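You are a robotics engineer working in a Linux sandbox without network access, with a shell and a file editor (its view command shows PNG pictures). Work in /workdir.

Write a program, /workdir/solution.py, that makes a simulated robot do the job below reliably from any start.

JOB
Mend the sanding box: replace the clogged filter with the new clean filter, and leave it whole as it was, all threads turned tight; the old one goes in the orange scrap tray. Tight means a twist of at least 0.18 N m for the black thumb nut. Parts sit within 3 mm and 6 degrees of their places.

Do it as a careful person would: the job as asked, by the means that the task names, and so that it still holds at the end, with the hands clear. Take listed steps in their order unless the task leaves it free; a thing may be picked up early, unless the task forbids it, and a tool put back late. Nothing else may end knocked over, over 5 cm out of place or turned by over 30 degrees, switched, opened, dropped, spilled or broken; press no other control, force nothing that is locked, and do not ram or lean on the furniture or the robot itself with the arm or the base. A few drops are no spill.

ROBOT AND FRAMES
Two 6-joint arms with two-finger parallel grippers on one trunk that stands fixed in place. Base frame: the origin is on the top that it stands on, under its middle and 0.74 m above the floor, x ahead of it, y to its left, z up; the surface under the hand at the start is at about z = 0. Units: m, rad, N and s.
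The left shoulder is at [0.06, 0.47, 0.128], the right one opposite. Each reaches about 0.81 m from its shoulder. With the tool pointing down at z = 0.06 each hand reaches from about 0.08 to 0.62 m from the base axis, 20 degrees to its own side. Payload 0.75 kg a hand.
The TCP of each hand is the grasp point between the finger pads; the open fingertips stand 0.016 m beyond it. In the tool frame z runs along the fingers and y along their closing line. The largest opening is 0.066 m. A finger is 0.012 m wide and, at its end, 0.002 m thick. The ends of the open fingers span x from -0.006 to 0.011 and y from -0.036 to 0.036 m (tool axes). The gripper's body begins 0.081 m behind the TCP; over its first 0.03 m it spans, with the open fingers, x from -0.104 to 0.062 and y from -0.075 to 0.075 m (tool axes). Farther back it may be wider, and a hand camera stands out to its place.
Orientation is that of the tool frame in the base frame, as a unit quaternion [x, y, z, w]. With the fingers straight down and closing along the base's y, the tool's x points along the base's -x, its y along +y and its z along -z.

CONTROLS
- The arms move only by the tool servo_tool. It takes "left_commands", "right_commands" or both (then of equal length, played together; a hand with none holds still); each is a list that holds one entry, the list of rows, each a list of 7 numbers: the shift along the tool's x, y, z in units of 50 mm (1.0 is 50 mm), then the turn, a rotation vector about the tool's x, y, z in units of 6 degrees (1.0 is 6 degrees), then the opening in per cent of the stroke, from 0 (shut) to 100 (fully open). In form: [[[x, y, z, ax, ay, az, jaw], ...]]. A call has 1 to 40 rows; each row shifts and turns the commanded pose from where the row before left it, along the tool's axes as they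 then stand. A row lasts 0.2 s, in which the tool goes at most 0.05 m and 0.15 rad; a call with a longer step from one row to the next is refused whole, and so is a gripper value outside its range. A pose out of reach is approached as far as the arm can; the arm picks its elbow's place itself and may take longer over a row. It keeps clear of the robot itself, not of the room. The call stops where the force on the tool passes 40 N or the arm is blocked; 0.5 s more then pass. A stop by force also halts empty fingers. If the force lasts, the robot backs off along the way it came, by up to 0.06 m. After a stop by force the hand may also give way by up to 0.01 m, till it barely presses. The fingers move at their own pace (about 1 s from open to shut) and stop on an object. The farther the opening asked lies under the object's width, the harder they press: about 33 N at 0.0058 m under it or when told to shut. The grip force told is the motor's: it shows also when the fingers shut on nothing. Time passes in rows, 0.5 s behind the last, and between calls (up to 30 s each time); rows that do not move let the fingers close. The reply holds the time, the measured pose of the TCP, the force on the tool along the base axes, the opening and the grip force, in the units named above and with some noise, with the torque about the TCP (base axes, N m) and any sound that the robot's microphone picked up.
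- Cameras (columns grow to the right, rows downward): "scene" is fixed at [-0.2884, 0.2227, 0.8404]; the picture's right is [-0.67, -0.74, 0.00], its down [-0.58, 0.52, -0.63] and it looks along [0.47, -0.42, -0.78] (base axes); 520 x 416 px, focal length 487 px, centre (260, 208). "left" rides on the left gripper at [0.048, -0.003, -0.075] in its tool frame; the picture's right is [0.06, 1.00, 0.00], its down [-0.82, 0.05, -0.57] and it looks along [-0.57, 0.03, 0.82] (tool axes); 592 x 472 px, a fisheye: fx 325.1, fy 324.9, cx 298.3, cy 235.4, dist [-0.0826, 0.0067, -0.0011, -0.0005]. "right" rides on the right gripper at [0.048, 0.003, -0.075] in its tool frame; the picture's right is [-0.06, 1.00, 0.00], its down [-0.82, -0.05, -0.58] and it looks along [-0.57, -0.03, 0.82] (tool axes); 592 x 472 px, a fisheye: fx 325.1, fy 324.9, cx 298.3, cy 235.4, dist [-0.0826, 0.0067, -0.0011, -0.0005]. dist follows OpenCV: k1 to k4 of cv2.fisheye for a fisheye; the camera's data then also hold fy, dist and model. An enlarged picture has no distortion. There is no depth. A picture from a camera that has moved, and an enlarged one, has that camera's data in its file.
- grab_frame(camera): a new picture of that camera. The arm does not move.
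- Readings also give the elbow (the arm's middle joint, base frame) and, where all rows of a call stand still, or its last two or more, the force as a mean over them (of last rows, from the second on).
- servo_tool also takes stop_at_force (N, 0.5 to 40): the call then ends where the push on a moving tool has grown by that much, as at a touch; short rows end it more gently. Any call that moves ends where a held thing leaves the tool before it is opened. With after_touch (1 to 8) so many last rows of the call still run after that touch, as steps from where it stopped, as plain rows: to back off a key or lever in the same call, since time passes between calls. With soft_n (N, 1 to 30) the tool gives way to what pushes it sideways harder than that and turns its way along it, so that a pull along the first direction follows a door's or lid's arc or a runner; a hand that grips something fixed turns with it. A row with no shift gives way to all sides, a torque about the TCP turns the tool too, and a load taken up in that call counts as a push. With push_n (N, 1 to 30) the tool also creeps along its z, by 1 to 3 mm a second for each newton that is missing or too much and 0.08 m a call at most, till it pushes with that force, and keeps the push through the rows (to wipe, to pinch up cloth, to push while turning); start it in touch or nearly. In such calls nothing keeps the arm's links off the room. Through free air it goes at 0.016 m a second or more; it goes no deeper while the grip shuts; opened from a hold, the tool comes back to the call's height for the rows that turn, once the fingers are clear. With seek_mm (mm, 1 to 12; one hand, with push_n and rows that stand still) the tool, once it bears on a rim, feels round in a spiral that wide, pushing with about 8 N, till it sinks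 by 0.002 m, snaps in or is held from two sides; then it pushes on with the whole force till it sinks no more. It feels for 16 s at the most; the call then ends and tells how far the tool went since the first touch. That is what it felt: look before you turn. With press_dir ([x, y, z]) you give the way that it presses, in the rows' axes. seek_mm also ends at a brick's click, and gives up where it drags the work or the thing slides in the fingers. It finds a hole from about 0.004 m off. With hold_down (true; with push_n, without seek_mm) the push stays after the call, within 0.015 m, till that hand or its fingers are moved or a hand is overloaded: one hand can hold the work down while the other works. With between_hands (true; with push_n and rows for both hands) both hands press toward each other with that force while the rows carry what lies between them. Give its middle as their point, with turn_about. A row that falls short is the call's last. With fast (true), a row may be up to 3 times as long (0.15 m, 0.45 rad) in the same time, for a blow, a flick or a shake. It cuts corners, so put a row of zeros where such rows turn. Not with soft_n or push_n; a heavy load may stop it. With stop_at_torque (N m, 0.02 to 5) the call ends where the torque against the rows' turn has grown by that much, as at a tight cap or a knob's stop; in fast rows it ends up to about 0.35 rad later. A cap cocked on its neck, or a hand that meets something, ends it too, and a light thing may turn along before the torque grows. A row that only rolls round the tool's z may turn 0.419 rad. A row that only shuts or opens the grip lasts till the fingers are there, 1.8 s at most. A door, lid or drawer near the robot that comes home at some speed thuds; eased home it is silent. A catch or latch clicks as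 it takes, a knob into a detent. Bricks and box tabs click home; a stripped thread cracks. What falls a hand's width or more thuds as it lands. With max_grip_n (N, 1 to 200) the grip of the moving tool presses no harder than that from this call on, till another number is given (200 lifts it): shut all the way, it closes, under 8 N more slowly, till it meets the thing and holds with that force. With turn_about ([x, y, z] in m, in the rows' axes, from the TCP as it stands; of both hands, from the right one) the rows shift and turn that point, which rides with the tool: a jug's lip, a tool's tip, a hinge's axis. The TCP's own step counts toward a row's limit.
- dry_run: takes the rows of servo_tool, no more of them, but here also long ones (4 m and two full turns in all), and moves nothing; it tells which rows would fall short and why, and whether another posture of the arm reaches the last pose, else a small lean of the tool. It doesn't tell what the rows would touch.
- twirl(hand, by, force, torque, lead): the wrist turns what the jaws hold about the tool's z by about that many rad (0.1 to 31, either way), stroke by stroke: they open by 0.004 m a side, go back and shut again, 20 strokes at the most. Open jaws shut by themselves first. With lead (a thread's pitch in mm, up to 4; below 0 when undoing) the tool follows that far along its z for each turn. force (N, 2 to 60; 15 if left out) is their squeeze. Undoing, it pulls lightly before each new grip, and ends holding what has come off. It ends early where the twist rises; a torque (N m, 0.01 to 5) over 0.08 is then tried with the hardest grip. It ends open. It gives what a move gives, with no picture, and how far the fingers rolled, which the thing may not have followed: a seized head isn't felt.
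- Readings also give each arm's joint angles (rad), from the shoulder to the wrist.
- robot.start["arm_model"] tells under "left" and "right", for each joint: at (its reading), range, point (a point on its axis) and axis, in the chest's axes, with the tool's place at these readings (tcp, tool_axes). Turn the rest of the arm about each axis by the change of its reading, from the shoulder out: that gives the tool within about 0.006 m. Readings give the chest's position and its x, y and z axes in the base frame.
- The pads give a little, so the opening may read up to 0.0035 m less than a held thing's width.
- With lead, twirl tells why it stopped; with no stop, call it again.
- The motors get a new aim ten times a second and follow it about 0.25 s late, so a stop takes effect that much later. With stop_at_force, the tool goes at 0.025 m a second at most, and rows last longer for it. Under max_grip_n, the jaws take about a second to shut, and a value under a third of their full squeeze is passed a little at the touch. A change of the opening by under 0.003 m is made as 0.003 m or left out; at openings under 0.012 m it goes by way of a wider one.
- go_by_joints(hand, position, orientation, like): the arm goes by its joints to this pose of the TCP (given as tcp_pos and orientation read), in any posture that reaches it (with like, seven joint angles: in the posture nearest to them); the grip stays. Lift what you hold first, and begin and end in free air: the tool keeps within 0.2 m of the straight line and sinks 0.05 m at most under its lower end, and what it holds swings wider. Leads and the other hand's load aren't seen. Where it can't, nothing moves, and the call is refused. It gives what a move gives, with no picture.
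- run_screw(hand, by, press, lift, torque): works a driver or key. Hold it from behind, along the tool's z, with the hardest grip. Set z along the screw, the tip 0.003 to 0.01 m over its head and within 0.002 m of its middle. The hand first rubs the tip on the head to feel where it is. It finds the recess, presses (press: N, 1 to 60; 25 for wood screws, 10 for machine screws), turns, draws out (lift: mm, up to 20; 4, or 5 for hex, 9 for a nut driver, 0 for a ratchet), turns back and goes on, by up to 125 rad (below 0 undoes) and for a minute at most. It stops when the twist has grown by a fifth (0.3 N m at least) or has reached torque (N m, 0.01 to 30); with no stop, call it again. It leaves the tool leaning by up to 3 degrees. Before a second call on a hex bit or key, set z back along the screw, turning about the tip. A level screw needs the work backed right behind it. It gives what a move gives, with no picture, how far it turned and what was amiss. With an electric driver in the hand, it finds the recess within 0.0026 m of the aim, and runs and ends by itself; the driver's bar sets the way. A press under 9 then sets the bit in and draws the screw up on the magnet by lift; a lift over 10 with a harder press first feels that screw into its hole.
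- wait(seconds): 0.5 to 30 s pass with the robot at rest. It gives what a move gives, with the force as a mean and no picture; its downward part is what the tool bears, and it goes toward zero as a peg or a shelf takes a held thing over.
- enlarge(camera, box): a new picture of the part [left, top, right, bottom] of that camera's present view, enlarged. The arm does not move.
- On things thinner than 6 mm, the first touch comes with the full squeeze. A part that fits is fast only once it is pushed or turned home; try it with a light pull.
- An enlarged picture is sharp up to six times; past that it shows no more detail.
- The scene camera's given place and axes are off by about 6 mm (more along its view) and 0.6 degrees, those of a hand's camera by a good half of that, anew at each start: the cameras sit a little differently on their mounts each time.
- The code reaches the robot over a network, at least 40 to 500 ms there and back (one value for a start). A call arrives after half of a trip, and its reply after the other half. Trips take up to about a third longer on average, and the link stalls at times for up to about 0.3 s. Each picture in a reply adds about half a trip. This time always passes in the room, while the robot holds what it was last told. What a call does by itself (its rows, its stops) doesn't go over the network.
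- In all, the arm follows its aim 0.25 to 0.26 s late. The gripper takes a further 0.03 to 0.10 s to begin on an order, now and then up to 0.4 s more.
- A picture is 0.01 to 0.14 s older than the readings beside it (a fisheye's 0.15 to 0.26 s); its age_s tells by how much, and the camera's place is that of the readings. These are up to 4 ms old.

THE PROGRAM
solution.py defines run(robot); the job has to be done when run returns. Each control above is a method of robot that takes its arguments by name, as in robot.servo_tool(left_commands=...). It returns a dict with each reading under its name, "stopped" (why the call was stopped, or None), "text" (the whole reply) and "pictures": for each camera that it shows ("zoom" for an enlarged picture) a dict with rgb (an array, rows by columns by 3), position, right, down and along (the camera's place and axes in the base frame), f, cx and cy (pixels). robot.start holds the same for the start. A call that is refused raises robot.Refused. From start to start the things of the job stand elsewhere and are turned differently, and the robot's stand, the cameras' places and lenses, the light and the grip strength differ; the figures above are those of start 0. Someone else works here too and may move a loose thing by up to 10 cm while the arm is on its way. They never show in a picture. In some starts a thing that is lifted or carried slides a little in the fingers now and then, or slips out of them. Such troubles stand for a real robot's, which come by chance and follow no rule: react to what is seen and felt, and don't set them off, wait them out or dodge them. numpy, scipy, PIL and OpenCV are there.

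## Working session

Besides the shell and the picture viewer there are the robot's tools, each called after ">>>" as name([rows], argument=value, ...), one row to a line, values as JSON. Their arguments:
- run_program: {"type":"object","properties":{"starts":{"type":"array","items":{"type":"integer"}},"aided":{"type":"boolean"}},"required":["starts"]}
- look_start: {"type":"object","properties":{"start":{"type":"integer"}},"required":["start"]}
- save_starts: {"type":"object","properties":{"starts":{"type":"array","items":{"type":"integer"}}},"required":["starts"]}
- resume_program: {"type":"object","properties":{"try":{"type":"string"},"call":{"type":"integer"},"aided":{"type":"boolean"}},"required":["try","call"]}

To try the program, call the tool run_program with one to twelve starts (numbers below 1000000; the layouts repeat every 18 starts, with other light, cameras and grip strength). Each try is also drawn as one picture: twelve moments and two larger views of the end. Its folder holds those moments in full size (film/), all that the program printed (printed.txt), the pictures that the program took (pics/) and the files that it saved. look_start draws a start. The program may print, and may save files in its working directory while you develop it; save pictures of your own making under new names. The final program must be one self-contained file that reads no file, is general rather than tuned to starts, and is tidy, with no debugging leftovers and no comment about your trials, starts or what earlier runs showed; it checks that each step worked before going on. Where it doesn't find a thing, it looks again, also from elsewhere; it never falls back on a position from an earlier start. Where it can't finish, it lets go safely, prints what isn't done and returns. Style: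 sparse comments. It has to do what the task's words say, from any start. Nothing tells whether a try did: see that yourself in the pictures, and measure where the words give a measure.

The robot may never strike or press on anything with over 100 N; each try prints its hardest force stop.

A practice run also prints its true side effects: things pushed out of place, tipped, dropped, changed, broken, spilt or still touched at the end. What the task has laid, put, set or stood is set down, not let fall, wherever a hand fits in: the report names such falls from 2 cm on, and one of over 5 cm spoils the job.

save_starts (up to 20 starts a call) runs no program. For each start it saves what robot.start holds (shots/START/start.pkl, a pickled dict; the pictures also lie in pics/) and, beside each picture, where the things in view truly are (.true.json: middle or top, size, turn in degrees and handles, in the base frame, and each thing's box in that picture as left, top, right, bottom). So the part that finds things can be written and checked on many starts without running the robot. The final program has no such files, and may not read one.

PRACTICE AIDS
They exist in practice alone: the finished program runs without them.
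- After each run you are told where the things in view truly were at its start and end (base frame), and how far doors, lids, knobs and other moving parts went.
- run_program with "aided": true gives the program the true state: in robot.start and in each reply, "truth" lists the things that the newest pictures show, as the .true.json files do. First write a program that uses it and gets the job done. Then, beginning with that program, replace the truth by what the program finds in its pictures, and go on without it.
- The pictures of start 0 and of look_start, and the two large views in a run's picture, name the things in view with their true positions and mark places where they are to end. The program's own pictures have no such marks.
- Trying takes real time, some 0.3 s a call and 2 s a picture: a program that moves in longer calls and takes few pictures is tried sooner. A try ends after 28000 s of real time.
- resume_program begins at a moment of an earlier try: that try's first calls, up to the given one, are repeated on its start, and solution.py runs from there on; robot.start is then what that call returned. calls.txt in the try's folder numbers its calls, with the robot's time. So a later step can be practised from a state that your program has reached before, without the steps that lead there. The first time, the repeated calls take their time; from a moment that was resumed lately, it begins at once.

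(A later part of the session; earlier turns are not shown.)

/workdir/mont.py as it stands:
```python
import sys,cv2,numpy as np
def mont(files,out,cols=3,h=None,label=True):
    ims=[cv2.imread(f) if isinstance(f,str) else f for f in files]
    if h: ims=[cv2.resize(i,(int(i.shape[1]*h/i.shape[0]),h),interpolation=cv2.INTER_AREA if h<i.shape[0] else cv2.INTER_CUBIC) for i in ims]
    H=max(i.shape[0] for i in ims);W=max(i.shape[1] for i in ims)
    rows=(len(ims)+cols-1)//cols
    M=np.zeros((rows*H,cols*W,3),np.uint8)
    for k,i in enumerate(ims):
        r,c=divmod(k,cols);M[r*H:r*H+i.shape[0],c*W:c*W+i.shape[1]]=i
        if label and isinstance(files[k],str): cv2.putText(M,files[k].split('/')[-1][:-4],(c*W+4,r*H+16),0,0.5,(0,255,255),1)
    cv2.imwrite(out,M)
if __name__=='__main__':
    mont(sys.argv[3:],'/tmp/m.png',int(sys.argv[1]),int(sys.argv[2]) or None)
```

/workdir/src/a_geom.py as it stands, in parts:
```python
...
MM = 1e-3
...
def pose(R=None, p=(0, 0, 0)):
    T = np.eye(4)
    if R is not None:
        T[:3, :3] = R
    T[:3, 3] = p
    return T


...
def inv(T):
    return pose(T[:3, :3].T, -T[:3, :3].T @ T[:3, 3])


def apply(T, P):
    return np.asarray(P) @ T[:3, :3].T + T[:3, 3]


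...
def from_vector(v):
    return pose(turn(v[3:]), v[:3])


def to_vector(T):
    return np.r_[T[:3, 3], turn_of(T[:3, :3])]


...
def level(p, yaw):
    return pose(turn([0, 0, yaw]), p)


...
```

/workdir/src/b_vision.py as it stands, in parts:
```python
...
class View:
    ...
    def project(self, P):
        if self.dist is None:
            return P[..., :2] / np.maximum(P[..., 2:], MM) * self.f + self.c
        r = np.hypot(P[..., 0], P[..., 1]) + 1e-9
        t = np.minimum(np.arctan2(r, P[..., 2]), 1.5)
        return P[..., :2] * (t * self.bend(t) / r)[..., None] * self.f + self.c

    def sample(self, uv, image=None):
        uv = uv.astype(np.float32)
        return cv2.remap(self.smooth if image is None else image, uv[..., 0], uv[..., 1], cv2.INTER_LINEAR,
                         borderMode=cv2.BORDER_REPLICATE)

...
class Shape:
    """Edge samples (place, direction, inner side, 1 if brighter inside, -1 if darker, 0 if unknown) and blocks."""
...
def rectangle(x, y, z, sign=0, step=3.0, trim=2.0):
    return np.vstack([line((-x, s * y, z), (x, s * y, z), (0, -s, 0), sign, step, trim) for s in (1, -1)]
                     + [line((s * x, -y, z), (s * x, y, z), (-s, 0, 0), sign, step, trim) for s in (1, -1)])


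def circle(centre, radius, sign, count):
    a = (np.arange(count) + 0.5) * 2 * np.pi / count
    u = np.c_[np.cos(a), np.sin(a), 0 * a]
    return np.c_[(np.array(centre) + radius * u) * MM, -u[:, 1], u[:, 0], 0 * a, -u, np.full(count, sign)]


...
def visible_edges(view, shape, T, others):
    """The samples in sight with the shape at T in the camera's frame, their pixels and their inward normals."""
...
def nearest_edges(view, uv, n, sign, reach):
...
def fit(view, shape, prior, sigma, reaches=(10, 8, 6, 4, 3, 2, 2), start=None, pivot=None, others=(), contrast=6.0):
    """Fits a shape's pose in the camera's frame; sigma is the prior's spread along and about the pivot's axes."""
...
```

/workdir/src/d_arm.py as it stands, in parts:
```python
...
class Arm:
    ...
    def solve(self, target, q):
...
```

View /tmp/m.png

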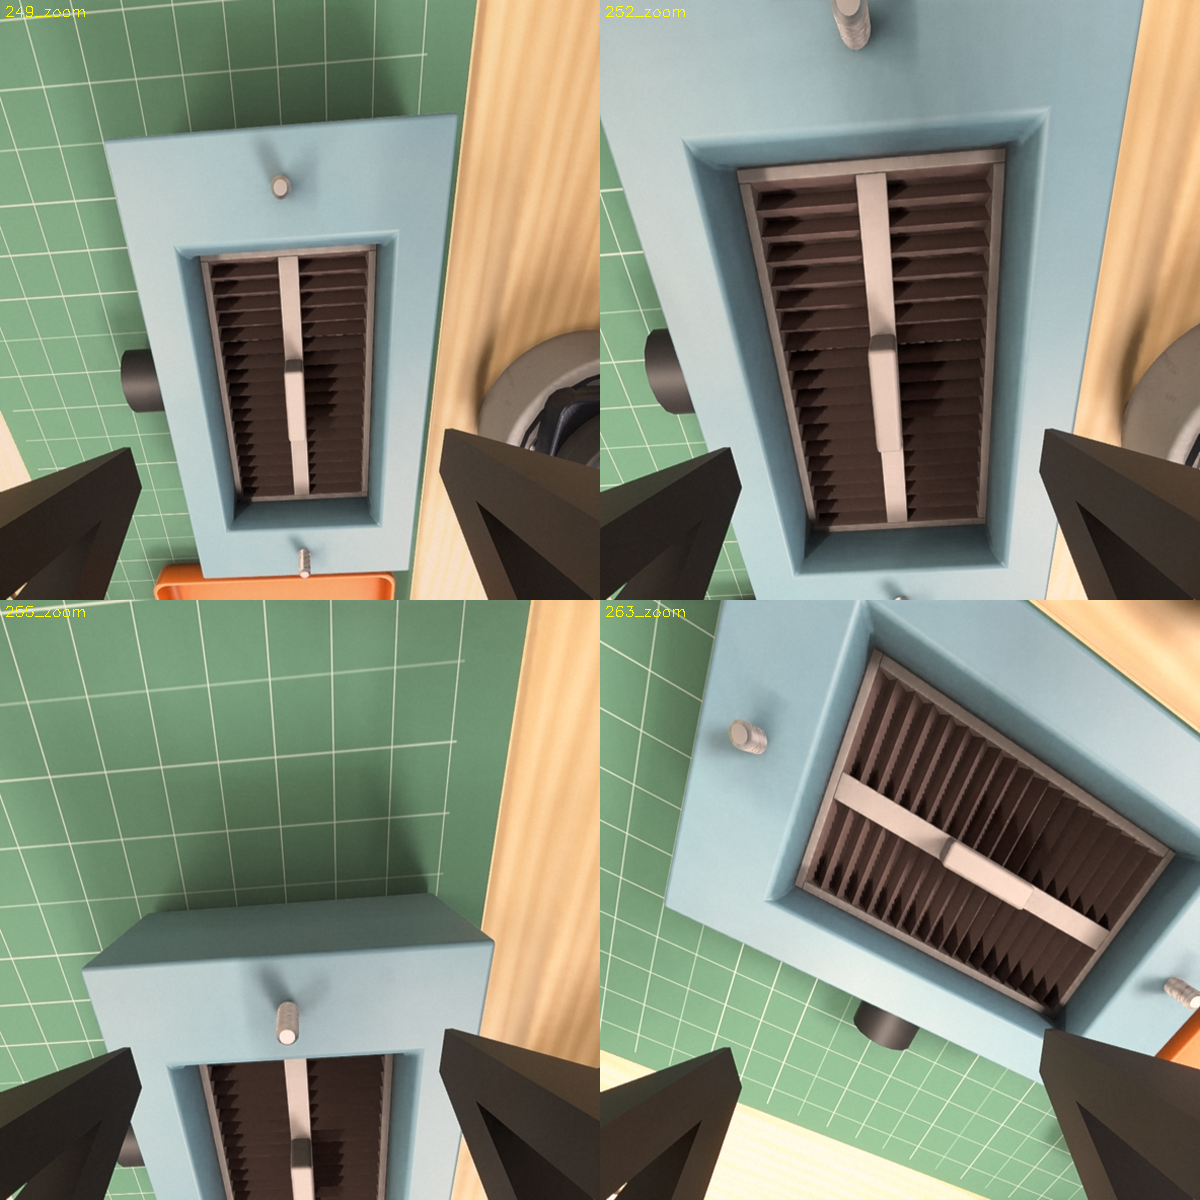

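```bash
cd /workdir; cat shots/0/pics/000_scene.true.json | python3 -c "
import json,sys
for t in json.load(sys.stdin): print(t)"; cd runs/003_start4/pics; python3 /workdir/mont.py 3 500 00*_zoom.png
```

```text
time_s
things
```

View /tmp/m.png

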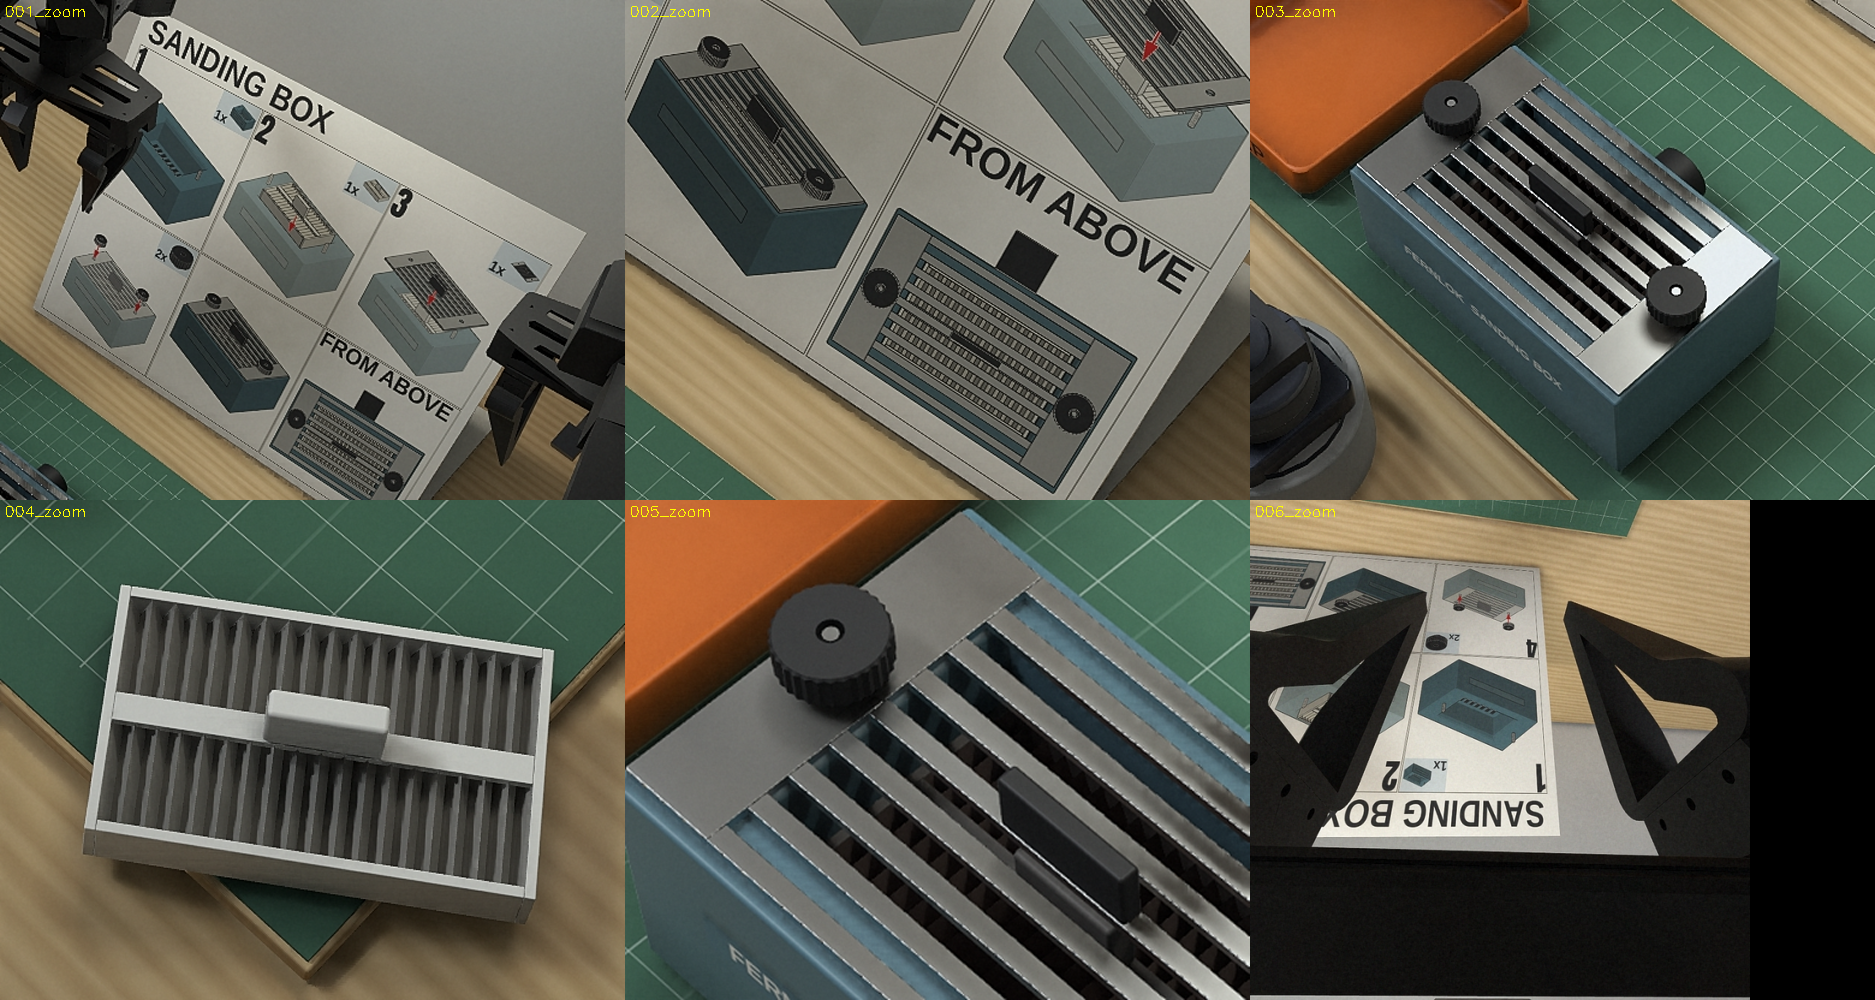

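```bash
cd /workdir; python3 -c "
import json
for t in json.load(open('shots/0/pics/000_scene.true.json'))['things']: print(t)
for s in range(18):
    T=json.load(open(f'shots/{s}/pics/000_scene.true.json'))['things']
    print(s,[(t['name'][:8],t.get('centre'),t.get('yaw')) for t in T if t['name'].startswith(('clean','new','sanding','orange'))])
"; cat runs/008_start0/notes.txt | cut -c1-420; cat runs/008_start0/printed.txt | tail -30
```

```text
{'name': 'clean filter', 'centre': [0.106, -0.282, 0.03], 'size': [0.118, 0.07, 0.039], 'yaw': -99.0, 'tilt': 0, 'foot_top_z': [0.01, 0.049], 'box': [275, 191, 321, 234]}
{'name': 'slatted grille', 'centre': [0.16, -0.045, 0.095], 'size': [0.184, 0.104, 0.021], 'yaw': -90.0, 'tilt': 0, 'foot_top_z': [0.084, 0.105], 'box': [146, 203, 257, 292]}
{'name': 'black thumb nut', 'centre': [0.16, 0.033, 0.094], 'size': [0.028, 0.028, 0.015], 'yaw': -90.0, 'tilt': 0, 'foot_top_z': [0.087, 0.102], 'box': [160, 257, 176, 274]}
{'name': 'black thumb nut', 'centre': [0.16, -0.123, 0.094], 'size': [0.028, 0.028, 0.015], 'yaw': -90.0, 'tilt': 0, 'foot_top_z': [0.087, 0.102], 'box': [226, 212, 241, 226]}
{'name': 'clogged filter', 'centre': [0.16, -0.045, 0.062], 'size': [0.118, 0.07, 0.039], 'yaw': -90.0, 'tilt': 0, 'foot_top_z': [0.042, 0.081], 'box': [170, 224, 233, 275]}
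{'name': 'scrap tray', 'top': [0.185, 0.155, 0.014], 'size': [0.114, 0.164], 'yaw': -90.0}
{'name': 'sanding box', 'centre': [0.175, -0.045, 0.056], 'size': [0.188, 0.142, 0.091], 'yaw': -90.0, 'tilt': 0, 'foot_top_z': [0.01, 0.101], 'box': [144, 203, 259, 312]}
{'name': 'repair board', 'centre': [0.21, -0.045, 0.005], 'size': [0.56, 0.26, 0.01], 'yaw': -90.0, 'tilt': 0, 'foot_top_z': [0.0, 0.01], 'box': [35, 153, 306, 393]}
{'name': 'orange scrap tray', 'centre': [0.185, 0.155, 0.023], 'size': [0.12, 0.17, 0.025], 'yaw': -90.0, 'tilt': 0, 'foot_top_z': [0.01, 0.035], 'box': [59, 267, 164, 372]}
{'name': 'sanding box leaflet', 'centre': [0.532, -0.03, 0.133], 'size': [0.42, 0.193, 0.265], 'yaw': -78.0, 'tilt': 0, 'foot_top_z': [0.0, 0.265], 'box': [0, 22, 191, 253]}
0 [('clean fi', [0.106, -0.282, 0.03], -99.0), ('sanding ', [0.175, -0.045, 0.056], -90.0), ('orange s', [0.185, 0.155, 0.023], -90.0), ('sanding ', [0.532, -0.03, 0.133], -78.0)]
1 [('clean fi', [0.163, -0.249, 0.03], 36.0), ('sanding ', [0.482, 0.065, 0.133], -92.0), ('orange s', [0.185, 0.205, 0.023], -90.0), ('sanding ', [0.175, 0.005, 0.056], -90.0)]
2 [('clean fi', [0.095, -0.295, 0.03], -145.0), ('sanding ', [0.175, -0.045, 0.056], -90.0), ('orange s', [0.185, 0.155, 0.023], -90.0), ('sanding ', [0.52, -0.134, 0.133], -102.0)]
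3 [('clean fi', [0.081, -0.223, 0.03], 176.0), ('sanding ', [0.175, -0.045, 0.056], -90.0), ('sanding ', [0.509, 0.057, 0.133], -91.0), ('orange s', [0.185, 0.155, 0.023], -90.0)]
4 [('clean fi', [0.124, -0.289, 0.03], -55.0), ('sanding ', [0.498, -0.077, 0.133], -88.0), ('sanding ', [0.175, -0.045, 0.056], -90.0), ('orange s', [0.185, 0.155, 0.023], -90.0)]
5 [('clean fi', [0.165, -0.328, 0.029], -48.0), ('sanding ', [0.175, -0.045, 0.056], -90.0), ('orange s', [0.185, 0.155, 0.023], -90.0), ('sanding ', [0.514, -0.126, 0.133], -80.0)]
6 [('clean fi', [0.098, -0.294, 0.03], 144.0), ('sanding ', [0.175, -0.045, 0.056], -90.0), ('sanding ', [0.494, -0.038, 0.133], -98.0)]
7 [('clean fi', [0.083, -0.286, 0.03], -15.0), ('sanding ', [0.175, -0.045, 0.056], -90.0), ('orange s', [0.185, 0.155, 0.023], -90.0), ('sanding ', [0.518, -0.08, 0.133], -81.0)]
8 [('clean fi', [0.138, -0.323, 0.03], -50.0), ('sanding ', [0.175, -0.045, 0.056], -90.0), ('sanding ', [0.491, 0.037, 0.133], -91.0), ('orange s', [0.185, 0.155, 0.023], -90.0)]
9 [('clean fi', [0.114, -0.312, 0.03], -40.0), ('sanding ', [0.175, -0.045, 0.056], -90.0), ('orange s', [0.185, 0.155, 0.023], -90.0), ('sanding ', [0.526, -0.003, 0.133], -99.0)]
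10 [('clean fi', [0.184, -0.269, 0.03], -145.0), ('sanding ', [0.175, -0.045, 0.056], -90.0), ('sanding ', [0.508, 0.012, 0.133], -99.0), ('orange s', [0.185, 0.155, 0.023], -90.0)]
11 [('clean fi', [0.126, -0.231, 0.03], 24.0), ('sanding ', [0.496, -0.017, 0.133], -92.0), ('orange s', [0.185, 0.155, 0.023], -90.0), ('sanding ', [0.175, -0.045, 0.056], -90.0)]
12 [('clean fi', [0.081, -0.206, 0.03], 166.0), ('sanding ', [0.175, -0.045, 0.056], -90.0), ('sanding ', [0.499, -0.078, 0.133], -97.0), ('orange s', [0.185, 0.155, 0.023], -90.0)]
13 [('clean fi', [0.077, -0.198, 0.029], -26.0), ('sanding ', [0.502, -0.101, 0.133], -79.0), ('orange s', [0.185, 0.205, 0.023], -90.0), ('sanding ', [0.175, 0.005, 0.056], -90.0)]
14 [('clean fi', [0.199, -0.305, 0.03], -78.0), ('sanding ', [0.512, -0.023, 0.133], -83.0), ('sanding ', [0.175, -0.045, 0.056], -90.0), ('orange s', [0.185, 0.155, 0.023], -90.0)]
15 [('clean fi', [0.196, -0.301, 0.03], -175.0), ('sanding ', [0.175, -0.045, 0.056], -90.0), ('orange s', [0.185, 0.155, 0.023], -90.0), ('sanding ', [0.524, -0.146, 0.133], -98.0)]
16 [('clean fi', [0.167, -0.268, 0.03], -44.0), ('sanding ', [0.175, -0.045, 0.056], -90.0), ('sanding ', [0.474, -0.086, 0.133], -92.0), ('orange s', [0.185, 0.155, 0.023], -90.0)]
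17 [('clean fi', [0.106, -0.297, 0.03], 138.0), ('sanding ', [0.175, -0.045, 0.056], -90.0)]
3 6 left mount 0.96 118 [ 1.49  2.05 10.61 -0.16  0.22 -0.12]
7 14 right mount 0.96 118 [ 2.07 -3.22  0.11  0.08 -0.24  0.04]
10 20 box 0.7 571 [-0.81  8.01  7.52 -0.11  3.46  2.92]
15 25 box 0.7 439 [-1.77  4.09  5.06 -0.48  3.5   3.49]
21 29 box 0.67 435 [-1.47  3.65  4.38 -0.51  3.59  3.64]
27 34 box 0.67 431 [-1.74  3.83  4.65 -0.51  3.64  3.76]
33 108 REPLY None ['fingers rolled: -9.25', 'strokes: 4'] [159.36  33.63 105.25] tilt 1.31 head 77.86 op 65.9 [-0.1 -1.6  0.1] [0.08, 0.0, 0.02] [([0.16, 0.033, 0.096], 79.0, 0), ([0.16, -0.123, 0.094], -90.0, 0)]
44 186 REPLY None ['fingers rolled: -12.392', 'strokes: 5'] [159.36  34.03 107.55] tilt 0.37 head 82.23 op 62.6 [-0.1  0.2  0.7] [0.1, -0.03, 0.02] [([0.16, 0.033, 0.098], 65.0, 0), ([0.16, -0.123, 0.094], -90.0, 0)]
52 263 REPLY None ['fingers rolled: -15.533', 'strokes: 6'] [159.56  32.63 114.95] tilt 0.4 head 77.49 op 42.0 [-0.2 -1.7  0.8] [0.11, 0.0, 0.0] [([0.16, 0.033, 0.1], -125.0, 0), ([0.16, -0.123, 0.094], -90.0, 0)]
58 342 REPLY the grip shut on nothing ['fingers rolled: -12.392', 'strokes: 5', 'stopped: the grip shut on nothing'] [160.06  32.63 124.95] tilt 0.82 head -101.87 op 0.0 [0.2 1.8 0. ] [-0.03, 0.0, -0.03] [([0.16, 0.033, 0.1], -147.0, 0), ([0.16, -0.123, 0.094], -90.0, 0)]
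59 342 box 0.77 117 [-2.31  3.4   5.55 -0.4   3.23  3.65]
63 345 box 0.78 119 [-2.16  4.05  4.37 -0.46  3.31  3.53]
66 347 box 0.65 109 [-2.48  4.67  4.15 -0.98  3.21  2.71]
96 373 [([0.16, 0.033, 0.1], -147.0, 0), ([0.16, -0.123, 0.094], -90.0, 0)]
102 384 box 0.79 577 [-2.77  3.35  2.51  1.82 -0.27  2.66]
108 390 box 0.79 441 [-4.25  5.01  2.92  1.94 -0.3   3.05]
119 399 box 0.79 433 [-3.77  5.38  1.48  1.74 -0.16  3.04]
123 402 box 0.77 428 [-4.47  5.4   2.34  1.87 -0.16  3.08]
124 470 REPLY None ['fingers rolled: -15.01', 'strokes: 6'] [ 159.93 -122.5   108.74] tilt 0.95 head -131.49 op 42.4 [0.1 1.1 0. ] [-0.02, 0.04, 0.02] [([0.16, 0.033, 0.1], -147.0, 0), ([0.16, -0.123, 0.097], 33.0, 0)]
133 553 REPLY None ['fingers rolled: -15.01', 'strokes: 6'] [ 160.83 -122.    108.44] tilt 1.76 head -132.5 op 42.4 [0.6 0.4 1. ] [-0.06, 0.02, 0.01] [([0.16, 0.033, 0.1], -147.0, 0), ([0.16, -0.123, 0.099], 180.0, 0)]
138 641 REPLY None ['fingers rolled: -15.062', 'strokes: 7'] [ 156.43 -123.2   123.34] tilt 0.08 head 177.23 op 42.2 [0.1 0.5 1. ] [-0.1, 0.04, 0.03] [([0.16, 0.033, 0.1], -147.0, 0), ([0.16, -0.124, 0.1], 166.0, 0)]
142 718 REPLY None ['fingers rolled: -14.312', 'strokes: 7'] [ 159.43 -124.2   127.54] tilt 1.17 head -130.26 op 41.4 [ 0.1 -1.  -1.4] [0.11, -0.02, 0.0] [([0.16, 0.032, 0.1], -147.0, 0), ([0.16, -0.123, 0.1], -141.0, 0)]
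146 795 REPLY None ['fingers rolled: -15.01', 'strokes: 6'] [ 158.73 -123.5   126.24] tilt 0.63 head -131.23 op 42.4 [ 0.3 -0.1  1. ] [-0.07, 0.04, 0.04] [([0.16, 0.032, 0.1], -147.0, 0), ([0.16, -0.124, 0.1], 4.0, 0)]
147 795 box 0.79 275 [-3.46  6.07  1.88  1.93 -0.06  3.07]
151 798 box 0.82 302 [-2.77  5.91  1.23  1.7   0.29  3.18]
154 803 box 0.78 146 [-3.77  5.87  1.79  1.97 -0.26  3.19]
181 826 [([0.16, 0.032, 0.1], -147.0, 0), ([0.16, -0.124, 0.1], 4.0, 0)]
188 839 box 0.71 517 [0.09 5.45 1.18 0.39 3.68 2.55]
200 848 box 0.75 282 [-0.57  5.08  4.63 -0.19  3.56  2.99]
204 852 box 0.67 239 [-0.76  4.82  5.85 -0.    3.49  3.28]
205 854 op 5.3
206 854 box 0.64 183 [-0.76  4.37  5.39  0.11  3.42  3.36]
209 855 [([0.16, -0.045, 0.095], -90.0, 0)]
211 857 [([0.161, -0.045, 0.099], -90.0, 0)]
213 858 [([0.161, -0.045, 0.102], -90.0, 0)]
215 860 [([0.161, -0.044, 0.113], -90.0, 0)]
217 861 [([0.162, -0.044, 0.119], -90.0, 0)]
219 863 [([0.162, -0.044, 0.133], -90.0, 0)]
```

```bash
cd /workdir; cat runs/008_start0/pics/248_right.json; echo; cat runs/008_start0/pics/249_zoom.json; echo; cd runs/008_start0/pics; python3 /workdir/mont.py 3 472 227_left.png 234_left.png 238_left.png 240_left.png 242_left.png 228_zoom.png; tail -25 ../calls.txt | cut -c1-200
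```

```text
{"position": [0.1577, -0.1225, 0.2749], "right": [-0.994, 0.1098, -0.0023], "down": [0.0905, 0.8312, 0.5486], "along": [0.0622, 0.5451, -0.8361], "f": 325.1, "cx": 298.3, "cy": 235.4, "fy": 324.9, "dist": [-0.0826, 0.0067, -0.0011, -0.0005], "model": "fisheye", "age_s": 0.189}
{"position": [0.1577, -0.1225, 0.2749], "right": [-0.994, 0.1098, -0.0023], "down": [0.0906, 0.8312, 0.5486], "along": [0.0622, 0.5451, -0.836], "f": 459.9, "cx": 291.2, "cy": 511.0, "age_s": 0.172}
217 860.9 s grab_frame
218 862.8 s servo_tool
219 862.9 s grab_frame
220 864.3 s servo_tool
221 864.4 s grab_frame
222 869.1 s servo_tool
223 869.2 s grab_frame
224 872.2 s servo_tool
225 873.0 s servo_tool
226 873.8 s servo_tool
227 873.9 s grab_frame
228 874.0 s enlarge
229 875.7 s servo_tool
230 875.8 s grab_frame
231 876.0 s enlarge
232 877.6 s servo_tool
233 877.7 s grab_frame
234 877.9 s enlarge
235 880.4 s servo_tool
236 881.2 s servo_tool
237 882.0 s servo_tool
238 882.8 s servo_tool
239 883.6 s servo_tool
240 883.7 s grab_frame
241 883.9 s enlarge
```

View /tmp/m.png

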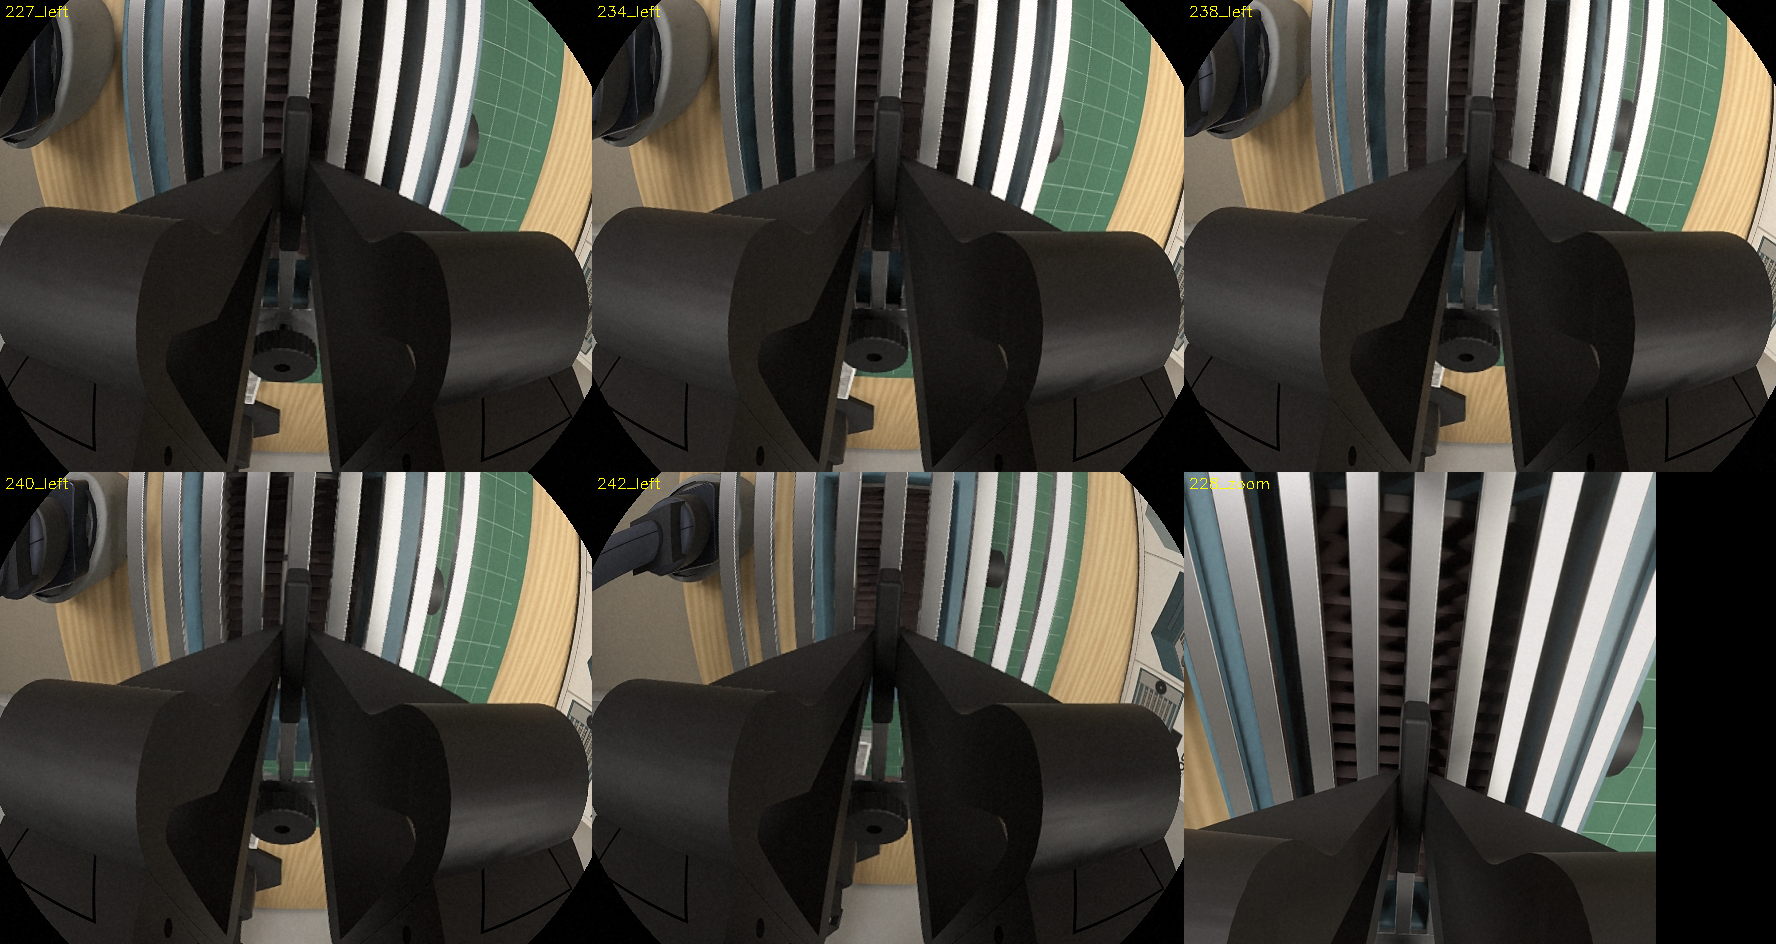

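```bash
cd /workdir; for r in runs/005_start0 runs/005_start4 runs/005_start14 runs/006_start0 runs/006_start14 runs/007_start0 runs/008_start0; do echo $r; stat -c '%y %n' $r/solution.py $r/calls.txt $r/log.pkl $r/film.png $(ls $r/pics/*.png | head -1) $(ls $r/pics/*.png | tail -1); tail -1 $r/calls.txt; done; cat dev/vis.py | head -80; nproc; free -g
```

```text
runs/005_start0
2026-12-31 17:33:54.939755864 +0000 runs/005_start0/solution.py
1970-01-01 00:00:00.000000000 +0000 runs/005_start0/calls.txt
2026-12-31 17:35:14.108531768 +0000 runs/005_start0/log.pkl
1970-01-01 00:00:00.000000000 +0000 runs/005_start0/film.png
1970-01-01 00:00:00.000000000 +0000 runs/005_start0/pics/000_left.png
1970-01-01 00:00:00.000000000 +0000 runs/005_start0/pics/078_zoom.png
68 79.1 s servo_tool
runs/005_start4
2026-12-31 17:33:54.728784177 +0000 runs/005_start4/solution.py
1970-01-01 00:00:00.000000000 +0000 runs/005_start4/calls.txt
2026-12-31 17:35:20.204531990 +0000 runs/005_start4/log.pkl
1970-01-01 00:00:00.000000000 +0000 runs/005_start4/film.png
1970-01-01 00:00:00.000000000 +0000 runs/005_start4/pics/000_left.png
1970-01-01 00:00:00.000000000 +0000 runs/005_start4/pics/081_zoom.png
68 88.5 s servo_tool
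runs/005_start14
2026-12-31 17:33:55.212215848 +0000 runs/005_start14/solution.py
1970-01-01 00:00:00.000000000 +0000 runs/005_start14/calls.txt
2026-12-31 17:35:19.692531972 +0000 runs/005_start14/log.pkl
1970-01-01 00:00:00.000000000 +0000 runs/005_start14/film.png
1970-01-01 00:00:00.000000000 +0000 runs/005_start14/pics/000_left.png
1970-01-01 00:00:00.000000000 +0000 runs/005_start14/pics/081_zoom.png
68 90.0 s servo_tool
runs/006_start0
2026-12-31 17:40:03.582856611 +0000 runs/006_start0/solution.py
1970-01-01 00:00:00.000000000 +0000 runs/006_start0/calls.txt
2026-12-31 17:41:45.913872822 +0000 runs/006_start0/log.pkl
1970-01-01 00:00:00.000000000 +0000 runs/006_start0/film.png
1970-01-01 00:00:00.000000000 +0000 runs/006_start0/pics/000_left.png
1970-01-01 00:00:00.000000000 +0000 runs/006_start0/pics/000_scene.png
154 156.1 s servo_tool
runs/006_start14
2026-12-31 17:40:03.459503269 +0000 runs/006_start14/solution.py
1970-01-01 00:00:00.000000000 +0000 runs/006_start14/calls.txt
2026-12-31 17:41:56.252546466 +0000 runs/006_start14/log.pkl
1970-01-01 00:00:00.000000000 +0000 runs/006_start14/film.png
1970-01-01 00:00:00.000000000 +0000 runs/006_start14/pics/000_left.png
1970-01-01 00:00:00.000000000 +0000 runs/006_start14/pics/000_scene.png
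154 176.6 s servo_tool
runs/007_start0
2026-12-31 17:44:19.898054654 +0000 runs/007_start0/solution.py
1970-01-01 00:00:00.000000000 +0000 runs/007_start0/calls.txt
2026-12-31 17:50:39.091448632 +0000 runs/007_start0/log.pkl
1970-01-01 00:00:00.000000000 +0000 runs/007_start0/film.png
1970-01-01 00:00:00.000000000 +0000 runs/007_start0/pics/000_left.png
1970-01-01 00:00:00.000000000 +0000 runs/007_start0/pics/043_left.png
33 265.8 s grab_frame
runs/008_start0
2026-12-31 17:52:14.679080315 +0000 runs/008_start0/solution.py
1970-01-01 00:00:00.000000000 +0000 runs/008_start0/calls.txt
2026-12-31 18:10:14.952890775 +0000 runs/008_start0/log.pkl
1970-01-01 00:00:00.000000000 +0000 runs/008_start0/film.png
1970-01-01 00:00:00.000000000 +0000 runs/008_start0/pics/000_left.png
1970-01-01 00:00:00.000000000 +0000 runs/008_start0/pics/263_zoom.png
241 883.9 s enlarge
import numpy as np, cv2
from scipy.spatial.transform import Rotation as Rot
def pose(R=None,p=(0,0,0)):
    T=np.eye(4)
    if R is not None:T[:3,:3]=R
    T[:3,3]=p;return T
def inv(T): return pose(T[:3,:3].T,-T[:3,:3].T@T[:3,3])
def apply(T,P): return np.asarray(P)@T[:3,:3].T+T[:3,3]
def expo(v): return pose(Rot.from_rotvec(v[3:]).as_matrix(),v[:3])
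def logo(T): return np.r_[T[:3,3],Rot.from_matrix(T[:3,:3]).as_rotvec()]
def flat(x,y,z,yaw): return pose(Rot.from_euler('z',yaw).as_matrix(),(x,y,z))
class View:
    def __init__(s,p):
        s.rgb=p['rgb'];s.h,s.w=s.rgb.shape[:2]
        s.f=np.array([p['f'],p.get('fy',p['f'])]);s.c=np.array([p['cx'],p['cy']])
        s.k=p['dist'] if p.get('model')=='fisheye' else None
        s.read=pose(Rot.from_matrix(np.array([p['right'],p['down'],p['along']]).T).as_matrix(),p['position'])
        s.img=cv2.GaussianBlur(s.rgb.astype(np.float32),(0,0),0.7)
    def project(s,P):
        if s.k is None: return P[...,:2]/np.maximum(P[...,2:],1e-3)*s.f+s.c
        r=np.hypot(P[...,0],P[...,1])+1e-9;t=np.minimum(np.arctan2(r,P[...,2]),1.5);t2=t*t
        d=t*(1+t2*(s.k[0]+t2*(s.k[1]+t2*(s.k[2]+t2*s.k[3]))))
        return P[...,:2]*(d/r)[...,None]*s.f+s.c
    def rays(s,uv):
        m=(np.asarray(uv,float)-s.c)/s.f
        if s.k is None: return np.concatenate([m,np.ones_like(m[...,:1])],-1)
        d=np.linalg.norm(m,axis=-1)+1e-9;t=d.copy()
        for _ in range(12):
            t2=t*t;t=d/(1+t2*(s.k[0]+t2*(s.k[1]+t2*(s.k[2]+t2*s.k[3]))));t=np.minimum(t,1.5)
        return np.concatenate([m*(np.sin(t)/d)[...,None],np.cos(t)[...,None]],-1)
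    def sample(s,uv,img=None):
        uv=uv.astype(np.float32)
        return cv2.remap(s.img if img is None else img,uv[...,0],uv[...,1],cv2.INTER_LINEAR,borderMode=cv2.BORDER_REPLICATE)
def rectify(v,C,T,x0,x1,y0,y1,res):
    X,Y=np.meshgrid(np.arange(x0,x1,res),np.arange(y0,y1,res));P=np.stack([X,-Y,0*X],-1)
    return v.sample(v.project(apply(inv(C)@T,P)),v.rgb)
def line(a,b,inward,sign=0,step=3.0,trim=1.0):
    a,b=np.array(a,float),np.array(b,float);L=np.linalg.norm(b-a);d=(b-a)/L
    t=np.linspace(trim,L-trim,max(2,int(round(L/step))))
    return np.array([[*((a+u*d)*1e-3),*d,*inward,sign] for u in t])
def across(v,T,E):
    """Image points of the edge samples and the unit normals that point to their inner side."""
    P=apply(T,E[:,:3]);uv=v.project(P)
    t=v.project(P+E[:,3:6]@T[:3,:3].T*1e-4)-uv
    n=np.c_[-t[:,1],t[:,0]]/(np.linalg.norm(t,axis=1)[:,None]+1e-12)
    i=v.project(P+E[:,6:9]@T[:3,:3].T*1e-4)-uv
    return uv,n*np.where((n*i).sum(1)<0,-1,1)[:,None]
def seek(v,uv,n,sign,reach):
    s=np.arange(-reach-1,reach+1.01,0.5);t=np.c_[-n[:,1],n[:,0]]
    base=uv[:,None]+n[:,None]*s[None,:,None]
    prof=sum(v.sample(base+t[:,None]*k) for k in (-1.2,0,1.2))/3
    g=prof[:,2:]-prof[:,:-2];s=s[1:-1]
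    m=np.sqrt((g**2).mean(2));m=np.where(sign[:,None]==0,m,np.maximum(g.mean(2)*sign[:,None],0))
    peak=(m[:,1:-1]>=m[:,:-2])&(m[:,1:-1]>m[:,2:])
    k=(peak*np.sqrt(m[:,1:-1])*np.exp(-0.5*(s[1:-1]/reach)**2)).argmax(1)+1;i=np.arange(len(m))
    a,b,c=m[i,k-1],m[i,k],m[i,k+1]
    off=s[k]+0.25*(a-c)/np.minimum(a-2*b+c,-1e-6)*peak[i,k-1]
    return off,b*peak[i,k-1]
def inside(v,uv,m=4):
    ok=(uv[:,0]>m)&(uv[:,0]<v.w-m)&(uv[:,1]>m)&(uv[:,1]<v.h-m)
    if v.k is not None: ok&=np.linalg.norm(uv-v.c,axis=1)<305
    return ok
def draw(v,uvs,k=2,gamma=1):
    im=cv2.resize((255*(v.rgb[...,::-1]/255.)**gamma).astype(np.uint8),None,fx=k,fy=k,interpolation=cv2.INTER_CUBIC)
    for uv,c in uvs:
        for p in uv: cv2.circle(im,tuple(int(x) for x in np.round(((p+.5)*k-.5)*8)),8,c,-1,cv2.LINE_AA,3)
    return im
def ring(c,r,sign,n=28):
    a=np.arange(n)*2*np.pi/n;u=np.c_[np.cos(a),np.sin(a),0*a]
    return np.c_[(np.array(c)+r*u)*1e-3,-u[:,1],u[:,0],0*a,-u,np.full(n,sign)]
def rect(x,y,z,sign=0,step=3.0,out=1,trim=1.5):
    return np.vstack([line((-x,s*y,z),(x,s*y,z),(0,-s*out,0),sign,step,trim) for s in (1,-1)]+[line((s*x,-y,z),(s*x,y,z),(-s*out,0,0),sign,step,trim) for s in (1,-1)])
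def block(x0,x1,y0,y1,z0,z1): return np.array([[x0,y0,z0],[x1,y1,z1]])*1e-3
def hidden(P,eye,solids,margin=0.0):
    """Which of the points lie behind one of the blocks, seen from the eye."""
    if len(solids)==0: return np.zeros(len(P),bool)
    S=np.asarray(solids);d=eye-P;d=np.where(np.abs(d)<1e-9,1e-9,d)[:,None]
    a,b=(S[:,0]-margin-P[:,None])/d,(S[:,1]+margin-P[:,None])/d
    t0,t1=np.minimum(a,b).max(2),np.maximum(a,b).min(2)
    return ((t1>np.maximum(t0,0)+0.004)&(t0<1)).any(1)
2
               total        used        free      shared  buff/cache   available
Mem:               3           0           3           0           0           3
Swap:              0           0           0
```

```bash
cd /workdir; cat > dev/lib.py <<'E'
import sys,json,pickle,glob,os
sys.path.insert(0,'/workdir');sys.path.insert(0,'/workdir/dev')
for _f in ('a_geom','b_vision','c_shapes','d_arm'): exec(open(f'/workdir/src/{_f}.py').read())
from mont import mont
np.set_printoptions(precision=2,suppress=True,linewidth=200)
UNITS=np.array([1e3,1e3,1e3,57.3,57.3,57.3])
def note(*a): pass
def pic(path):
    p=json.load(open(path[:-4]+'.json'));p['rgb']=np.ascontiguousarray(cv2.imread(path)[...,::-1]);return p
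def draw(v,k=2,gamma=1,marks=None):
    im=cv2.resize((255*(v.rgb[...,::-1]/255.)**gamma).astype(np.uint8),None,fx=k,fy=k,interpolation=cv2.INTER_CUBIC)
    for uv,ag in ([v.marks] if marks is None else marks):
        for p,a in zip(uv,np.broadcast_to(ag,len(uv))): cv2.circle(im,tuple(int(x) for x in np.round(((p+.5)*k-.5)*8)),9,(0,int(255*a),int(255*(1-a))),-1,cv2.LINE_AA,3)
    return im
def rectify(v,T,x0,x1,y0,y1,res,z=0):
    """T: thing in camera frame"""
    X,Y=np.meshgrid(np.arange(x0,x1,res),np.arange(y0,y1,res));P=np.stack([X,-Y,0*X+z],-1)*MM
    return np.ascontiguousarray(v.sample(v.project(apply(T,P)),v.rgb)[...,::-1])
def bundle(views,Ts,fn,g,sg,iters=8,reach=3):
    g=np.array(g,float);g0=g.copy();n=len(g);Ts=list(Ts)
    for it in range(iters):
        S=fn(g);D=[(fn(g+1e-3*np.eye(n)[i]).edges[:,:3]-S.edges[:,:3])/1e-3 for i in range(n)]
        S.edges=np.c_[S.edges,np.arange(len(S.edges))]
        N=n+6*len(views);H=np.zeros((N,N));b=np.zeros(N);rs=[]
        for k,(v,T) in enumerate(zip(views,Ts)):
            E,P,uv,nn=visible_edges(v,S,T,());idx=E[:,10].astype(int)
            off,st=nearest_edges(v,uv,nn,E[:,9],reach)
            gr=np.stack([((v.project(P+d*1e-5)-uv)*nn).sum(1)/1e-5 for d in T[:3,:3].T],1)
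            J=np.zeros((len(E),N));J[:,n+6*k:n+6*k+6]=np.c_[gr,np.cross(E[:,:3],gr)]
            for i in range(n):J[:,i]=(gr*D[i][idx]).sum(1)
            w=st**2/(st**2+36)/(1+(off/(reach/3))**2)**1.5
            H+=J.T@(J*w[:,None]);b+=J.T@(w*off);v.marks=(uv,st**2/(st**2+36)*np.exp(-off**2));rs.append(v.marks[1].mean())
        H[:n,:n]+=np.diag(1/np.array(sg,float)**2);b[:n]-=(g-g0)/np.array(sg,float)**2;H[n:,n:]+=np.eye(N-n)*1e2
        d=np.linalg.solve(H,b);g+=d[:n]
        Ts=[T@from_vector(d[n+6*k:n+6*k+6]) for k,T in enumerate(Ts)]
    return g,Ts,np.array(rs)
E
python3 - <<'E'
exec(open('/workdir/dev/lib.py').read())
for s in range(18):
    st=pickle.load(open(f'/workdir/shots/{s}/start.pkl','rb'))
    out=[]
    for n in ('left','right'):
        v=View(st['pictures'][n]);T=pose(Rotation.from_quat(st[n+'_orientation']).as_matrix(),st[n+'_tcp_pos'])
        out+=[to_vector(inv(T)@v.camera)*UNITS]
    p=st['pictures']['left'];q=st['pictures']['right']
    print(s,*out,p['f'],p['cx'],p['cy'],q['f'],q['cx'],p['rgb'].shape,st['chest position'],np.array(st['arm_model']['right']['point'][1]))
E
```

```text
0 [ 47.74  -2.67 -73.66 -28.03 -26.61  83.62] [ 48.29   2.79 -74.43 -26.85 -28.7   90.2 ] 325.1 298.3 235.4 325.1 298.3 (472, 592, 3) [0.0001, -0.0, 0.128] [ 0.06 -0.47  0.  ]
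1 [ 48.65  -3.42 -73.24 -28.2  -26.56  83.72] [ 47.74   3.   -74.44 -26.93 -28.48  90.3 ] 325.1 298.3 235.4 325.1 298.3 (472, 592, 3) [0.0001, -0.0001, 0.128] [ 0.06 -0.47  0.  ]
2 [ 47.64  -3.01 -73.86 -28.21 -26.41  83.64] [ 48.19   3.15 -74.32 -26.95 -28.45  90.15] 325.1 298.3 235.4 325.1 298.3 (472, 592, 3) [-0.0, 0.0, 0.1281] [ 0.06 -0.47  0.  ]
3 [ 47.83  -3.41 -73.56 -28.08 -26.37  83.64] [ 48.37   3.01 -74.44 -26.87 -28.43  90.13] 325.1 298.3 235.4 325.1 298.3 (472, 592, 3) [-0.0001, -0.0001, 0.1279] [ 0.06 -0.47  0.  ]
4 [ 46.58  -2.97 -72.56 -28.16 -26.43  83.62] [ 48.24   3.   -74.42 -26.85 -28.44  90.29] 325.1 298.3 235.4 325.1 298.3 (472, 592, 3) [0.0001, 0.0001, 0.1281] [ 0.06 -0.47  0.  ]
5 [ 48.14  -3.26 -73.86 -27.99 -26.56  83.45] [ 47.94   3.5  -74.04 -26.9  -28.64  90.06] 325.1 298.3 235.4 325.1 298.3 (472, 592, 3) [0.0001, 0.0, 0.1279] [ 0.06 -0.47  0.  ]
6 [ 47.53  -2.64 -73.73 -28.06 -26.45  83.68] [ 48.14   2.5  -74.33 -26.69 -28.52  90.25] 325.1 298.3 235.4 325.1 298.3 (472, 592, 3) [0.0, -0.0001, 0.1281] [ 0.06 -0.47  0.  ]
7 [ 48.53  -3.07 -73.46 -28.08 -26.47  83.58] [ 47.24   3.1  -74.53 -26.76 -28.5   90.24] 325.1 298.3 235.4 325.1 298.3 (472, 592, 3) [0.0001, 0.0001, 0.1279] [ 0.06 -0.47  0.  ]
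8 [ 47.79  -3.06 -73.97 -28.04 -26.69  83.67] [ 48.24   2.85 -74.34 -26.98 -28.61  90.28] 325.1 298.3 235.4 325.1 298.3 (472, 592, 3) [0.0, -0.0, 0.128] [ 0.06 -0.47  0.  ]
9 [ 47.74  -3.21 -73.66 -28.18 -26.4   83.56] [ 47.94   3.35 -74.33 -26.99 -28.5   90.22] 325.1 298.3 235.4 325.1 298.3 (472, 592, 3) [-0.0, 0.0002, 0.128] [ 0.06 -0.47  0.  ]
10 [ 48.25  -2.31 -74.14 -28.08 -26.43  83.65] [ 47.64   2.45 -74.53 -26.83 -28.56  90.2 ] 325.1 298.3 235.4 325.1 298.3 (472, 592, 3) [0.0, 0.0, 0.128] [ 0.06 -0.47  0.  ]
11 [ 48.18  -3.31 -73.66 -28.05 -26.48  83.48] [ 48.04   3.05 -74.64 -26.8  -28.52  90.15] 325.1 298.3 235.4 325.1 298.3 (472, 592, 3) [0.0001, -0.0001, 0.1279] [ 0.06 -0.47  0.  ]
12 [ 47.93  -3.41 -73.36 -28.03 -26.36  83.56] [ 47.79   3.5  -74.15 -26.85 -28.35  90.29] 325.1 298.3 235.4 325.1 298.3 (472, 592, 3) [-0.0001, 0.0, 0.128] [ 0.06 -0.47  0.  ]
13 [ 47.89  -2.56 -73.75 -28.14 -26.49  83.74] [ 48.19   2.7  -74.44 -26.86 -28.61  90.31] 325.1 298.3 235.4 325.1 298.3 (472, 592, 3) [-0.0002, 0.0001, 0.1281] [ 0.06 -0.47  0.  ]
14 [ 47.74  -2.71 -73.65 -27.95 -26.39  83.68] [ 47.24   2.51 -72.83 -26.77 -28.6   90.16] 325.1 298.3 235.4 325.1 298.3 (472, 592, 3) [-0.0, 0.0001, 0.1279] [ 0.06 -0.47  0.  ]
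15 [ 48.44  -2.96 -73.94 -28.12 -26.4   83.69] [ 47.59   2.95 -74.13 -26.78 -28.51  90.31] 325.1 298.3 235.4 325.1 298.3 (472, 592, 3) [-0.0, 0.0001, 0.1282] [ 0.06 -0.47  0.  ]
16 [ 48.34  -2.96 -73.66 -28.08 -26.4   83.49] [ 47.09   2.6  -74.34 -26.94 -28.51  90.15] 325.1 298.3 235.4 325.1 298.3 (472, 592, 3) [0.0, 0.0, 0.128] [ 0.06 -0.47  0.  ]
17 [ 47.84  -3.45 -74.02 -28.06 -26.51  83.72] [ 48.19   3.35 -74.24 -26.75 -28.65  90.3 ] 325.1 298.3 235.4 325.1 298.3 (472, 592, 3) [-0.0, 0.0, 0.128] [ 0.06 -0.47  0.  ]
```

```bash
cd /workdir; cat > dev/obox.py <<'E'
exec(open('/workdir/dev/lib.py').read())
L=pickle.load(open('runs/008_start0/log.pkl','rb'))
R=[l for l in L if l['n']=='right'][-4:]
W=level([0.16,-0.045,0.084],-np.pi/2)
outer=Shape([rectangle(94,56,0)])
views=[];Ts=[]
for l,(a,b) in zip(R,[(248,249),(251,252),(254,255),(262,263)]):
    v=View(pic(f'runs/008_start0/pics/{a}_right.png'));z=View(pic(f'runs/008_start0/pics/{b}_zoom.png'))
    print(z.f,z.c,z.rgb.shape)
    z.c+=[.77,.66]
    f=fit(v,outer+Shape([rectangle(59,35,-19,1)]),inv(l['camera'])@W,[.005]*3+[.03]*3,(14,10,8,6,4,3,2));print(f.share,f.count)
    views+=[v,z];Ts+=[f.T,f.T]
pickle.dump((views,Ts),open('/tmp/ob.pkl','wb'))
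ims=[rectify(views[1],Ts[1],-100,100,-62,62,.25),rectify(views[3],Ts[3],-100,100,-62,62,.25),rectify(views[1],Ts[1],-100,100,-62,62,.25,-19),rectify(views[3],Ts[3],-100,100,-62,62,.25,-19)]
cv2.imwrite('/tmp/m.png',np.vstack([np.hstack(ims[:2]),np.hstack(ims[2:])]))
E
python3 dev/obox.py
```

```text
[459.9 459.9] [291.2 511. ] (592, 592, 3)
0.5747904239288653 324
[459.9 459.9] [291.2 511. ] (592, 592, 3)
0.5291680927078624 277
[459.9 459.9] [291.2 511. ] (592, 592, 3)
0.5384326178404228 324
[459.9 459.9] [291.2 511. ] (592, 592, 3)
0.5520951916761466 268
```

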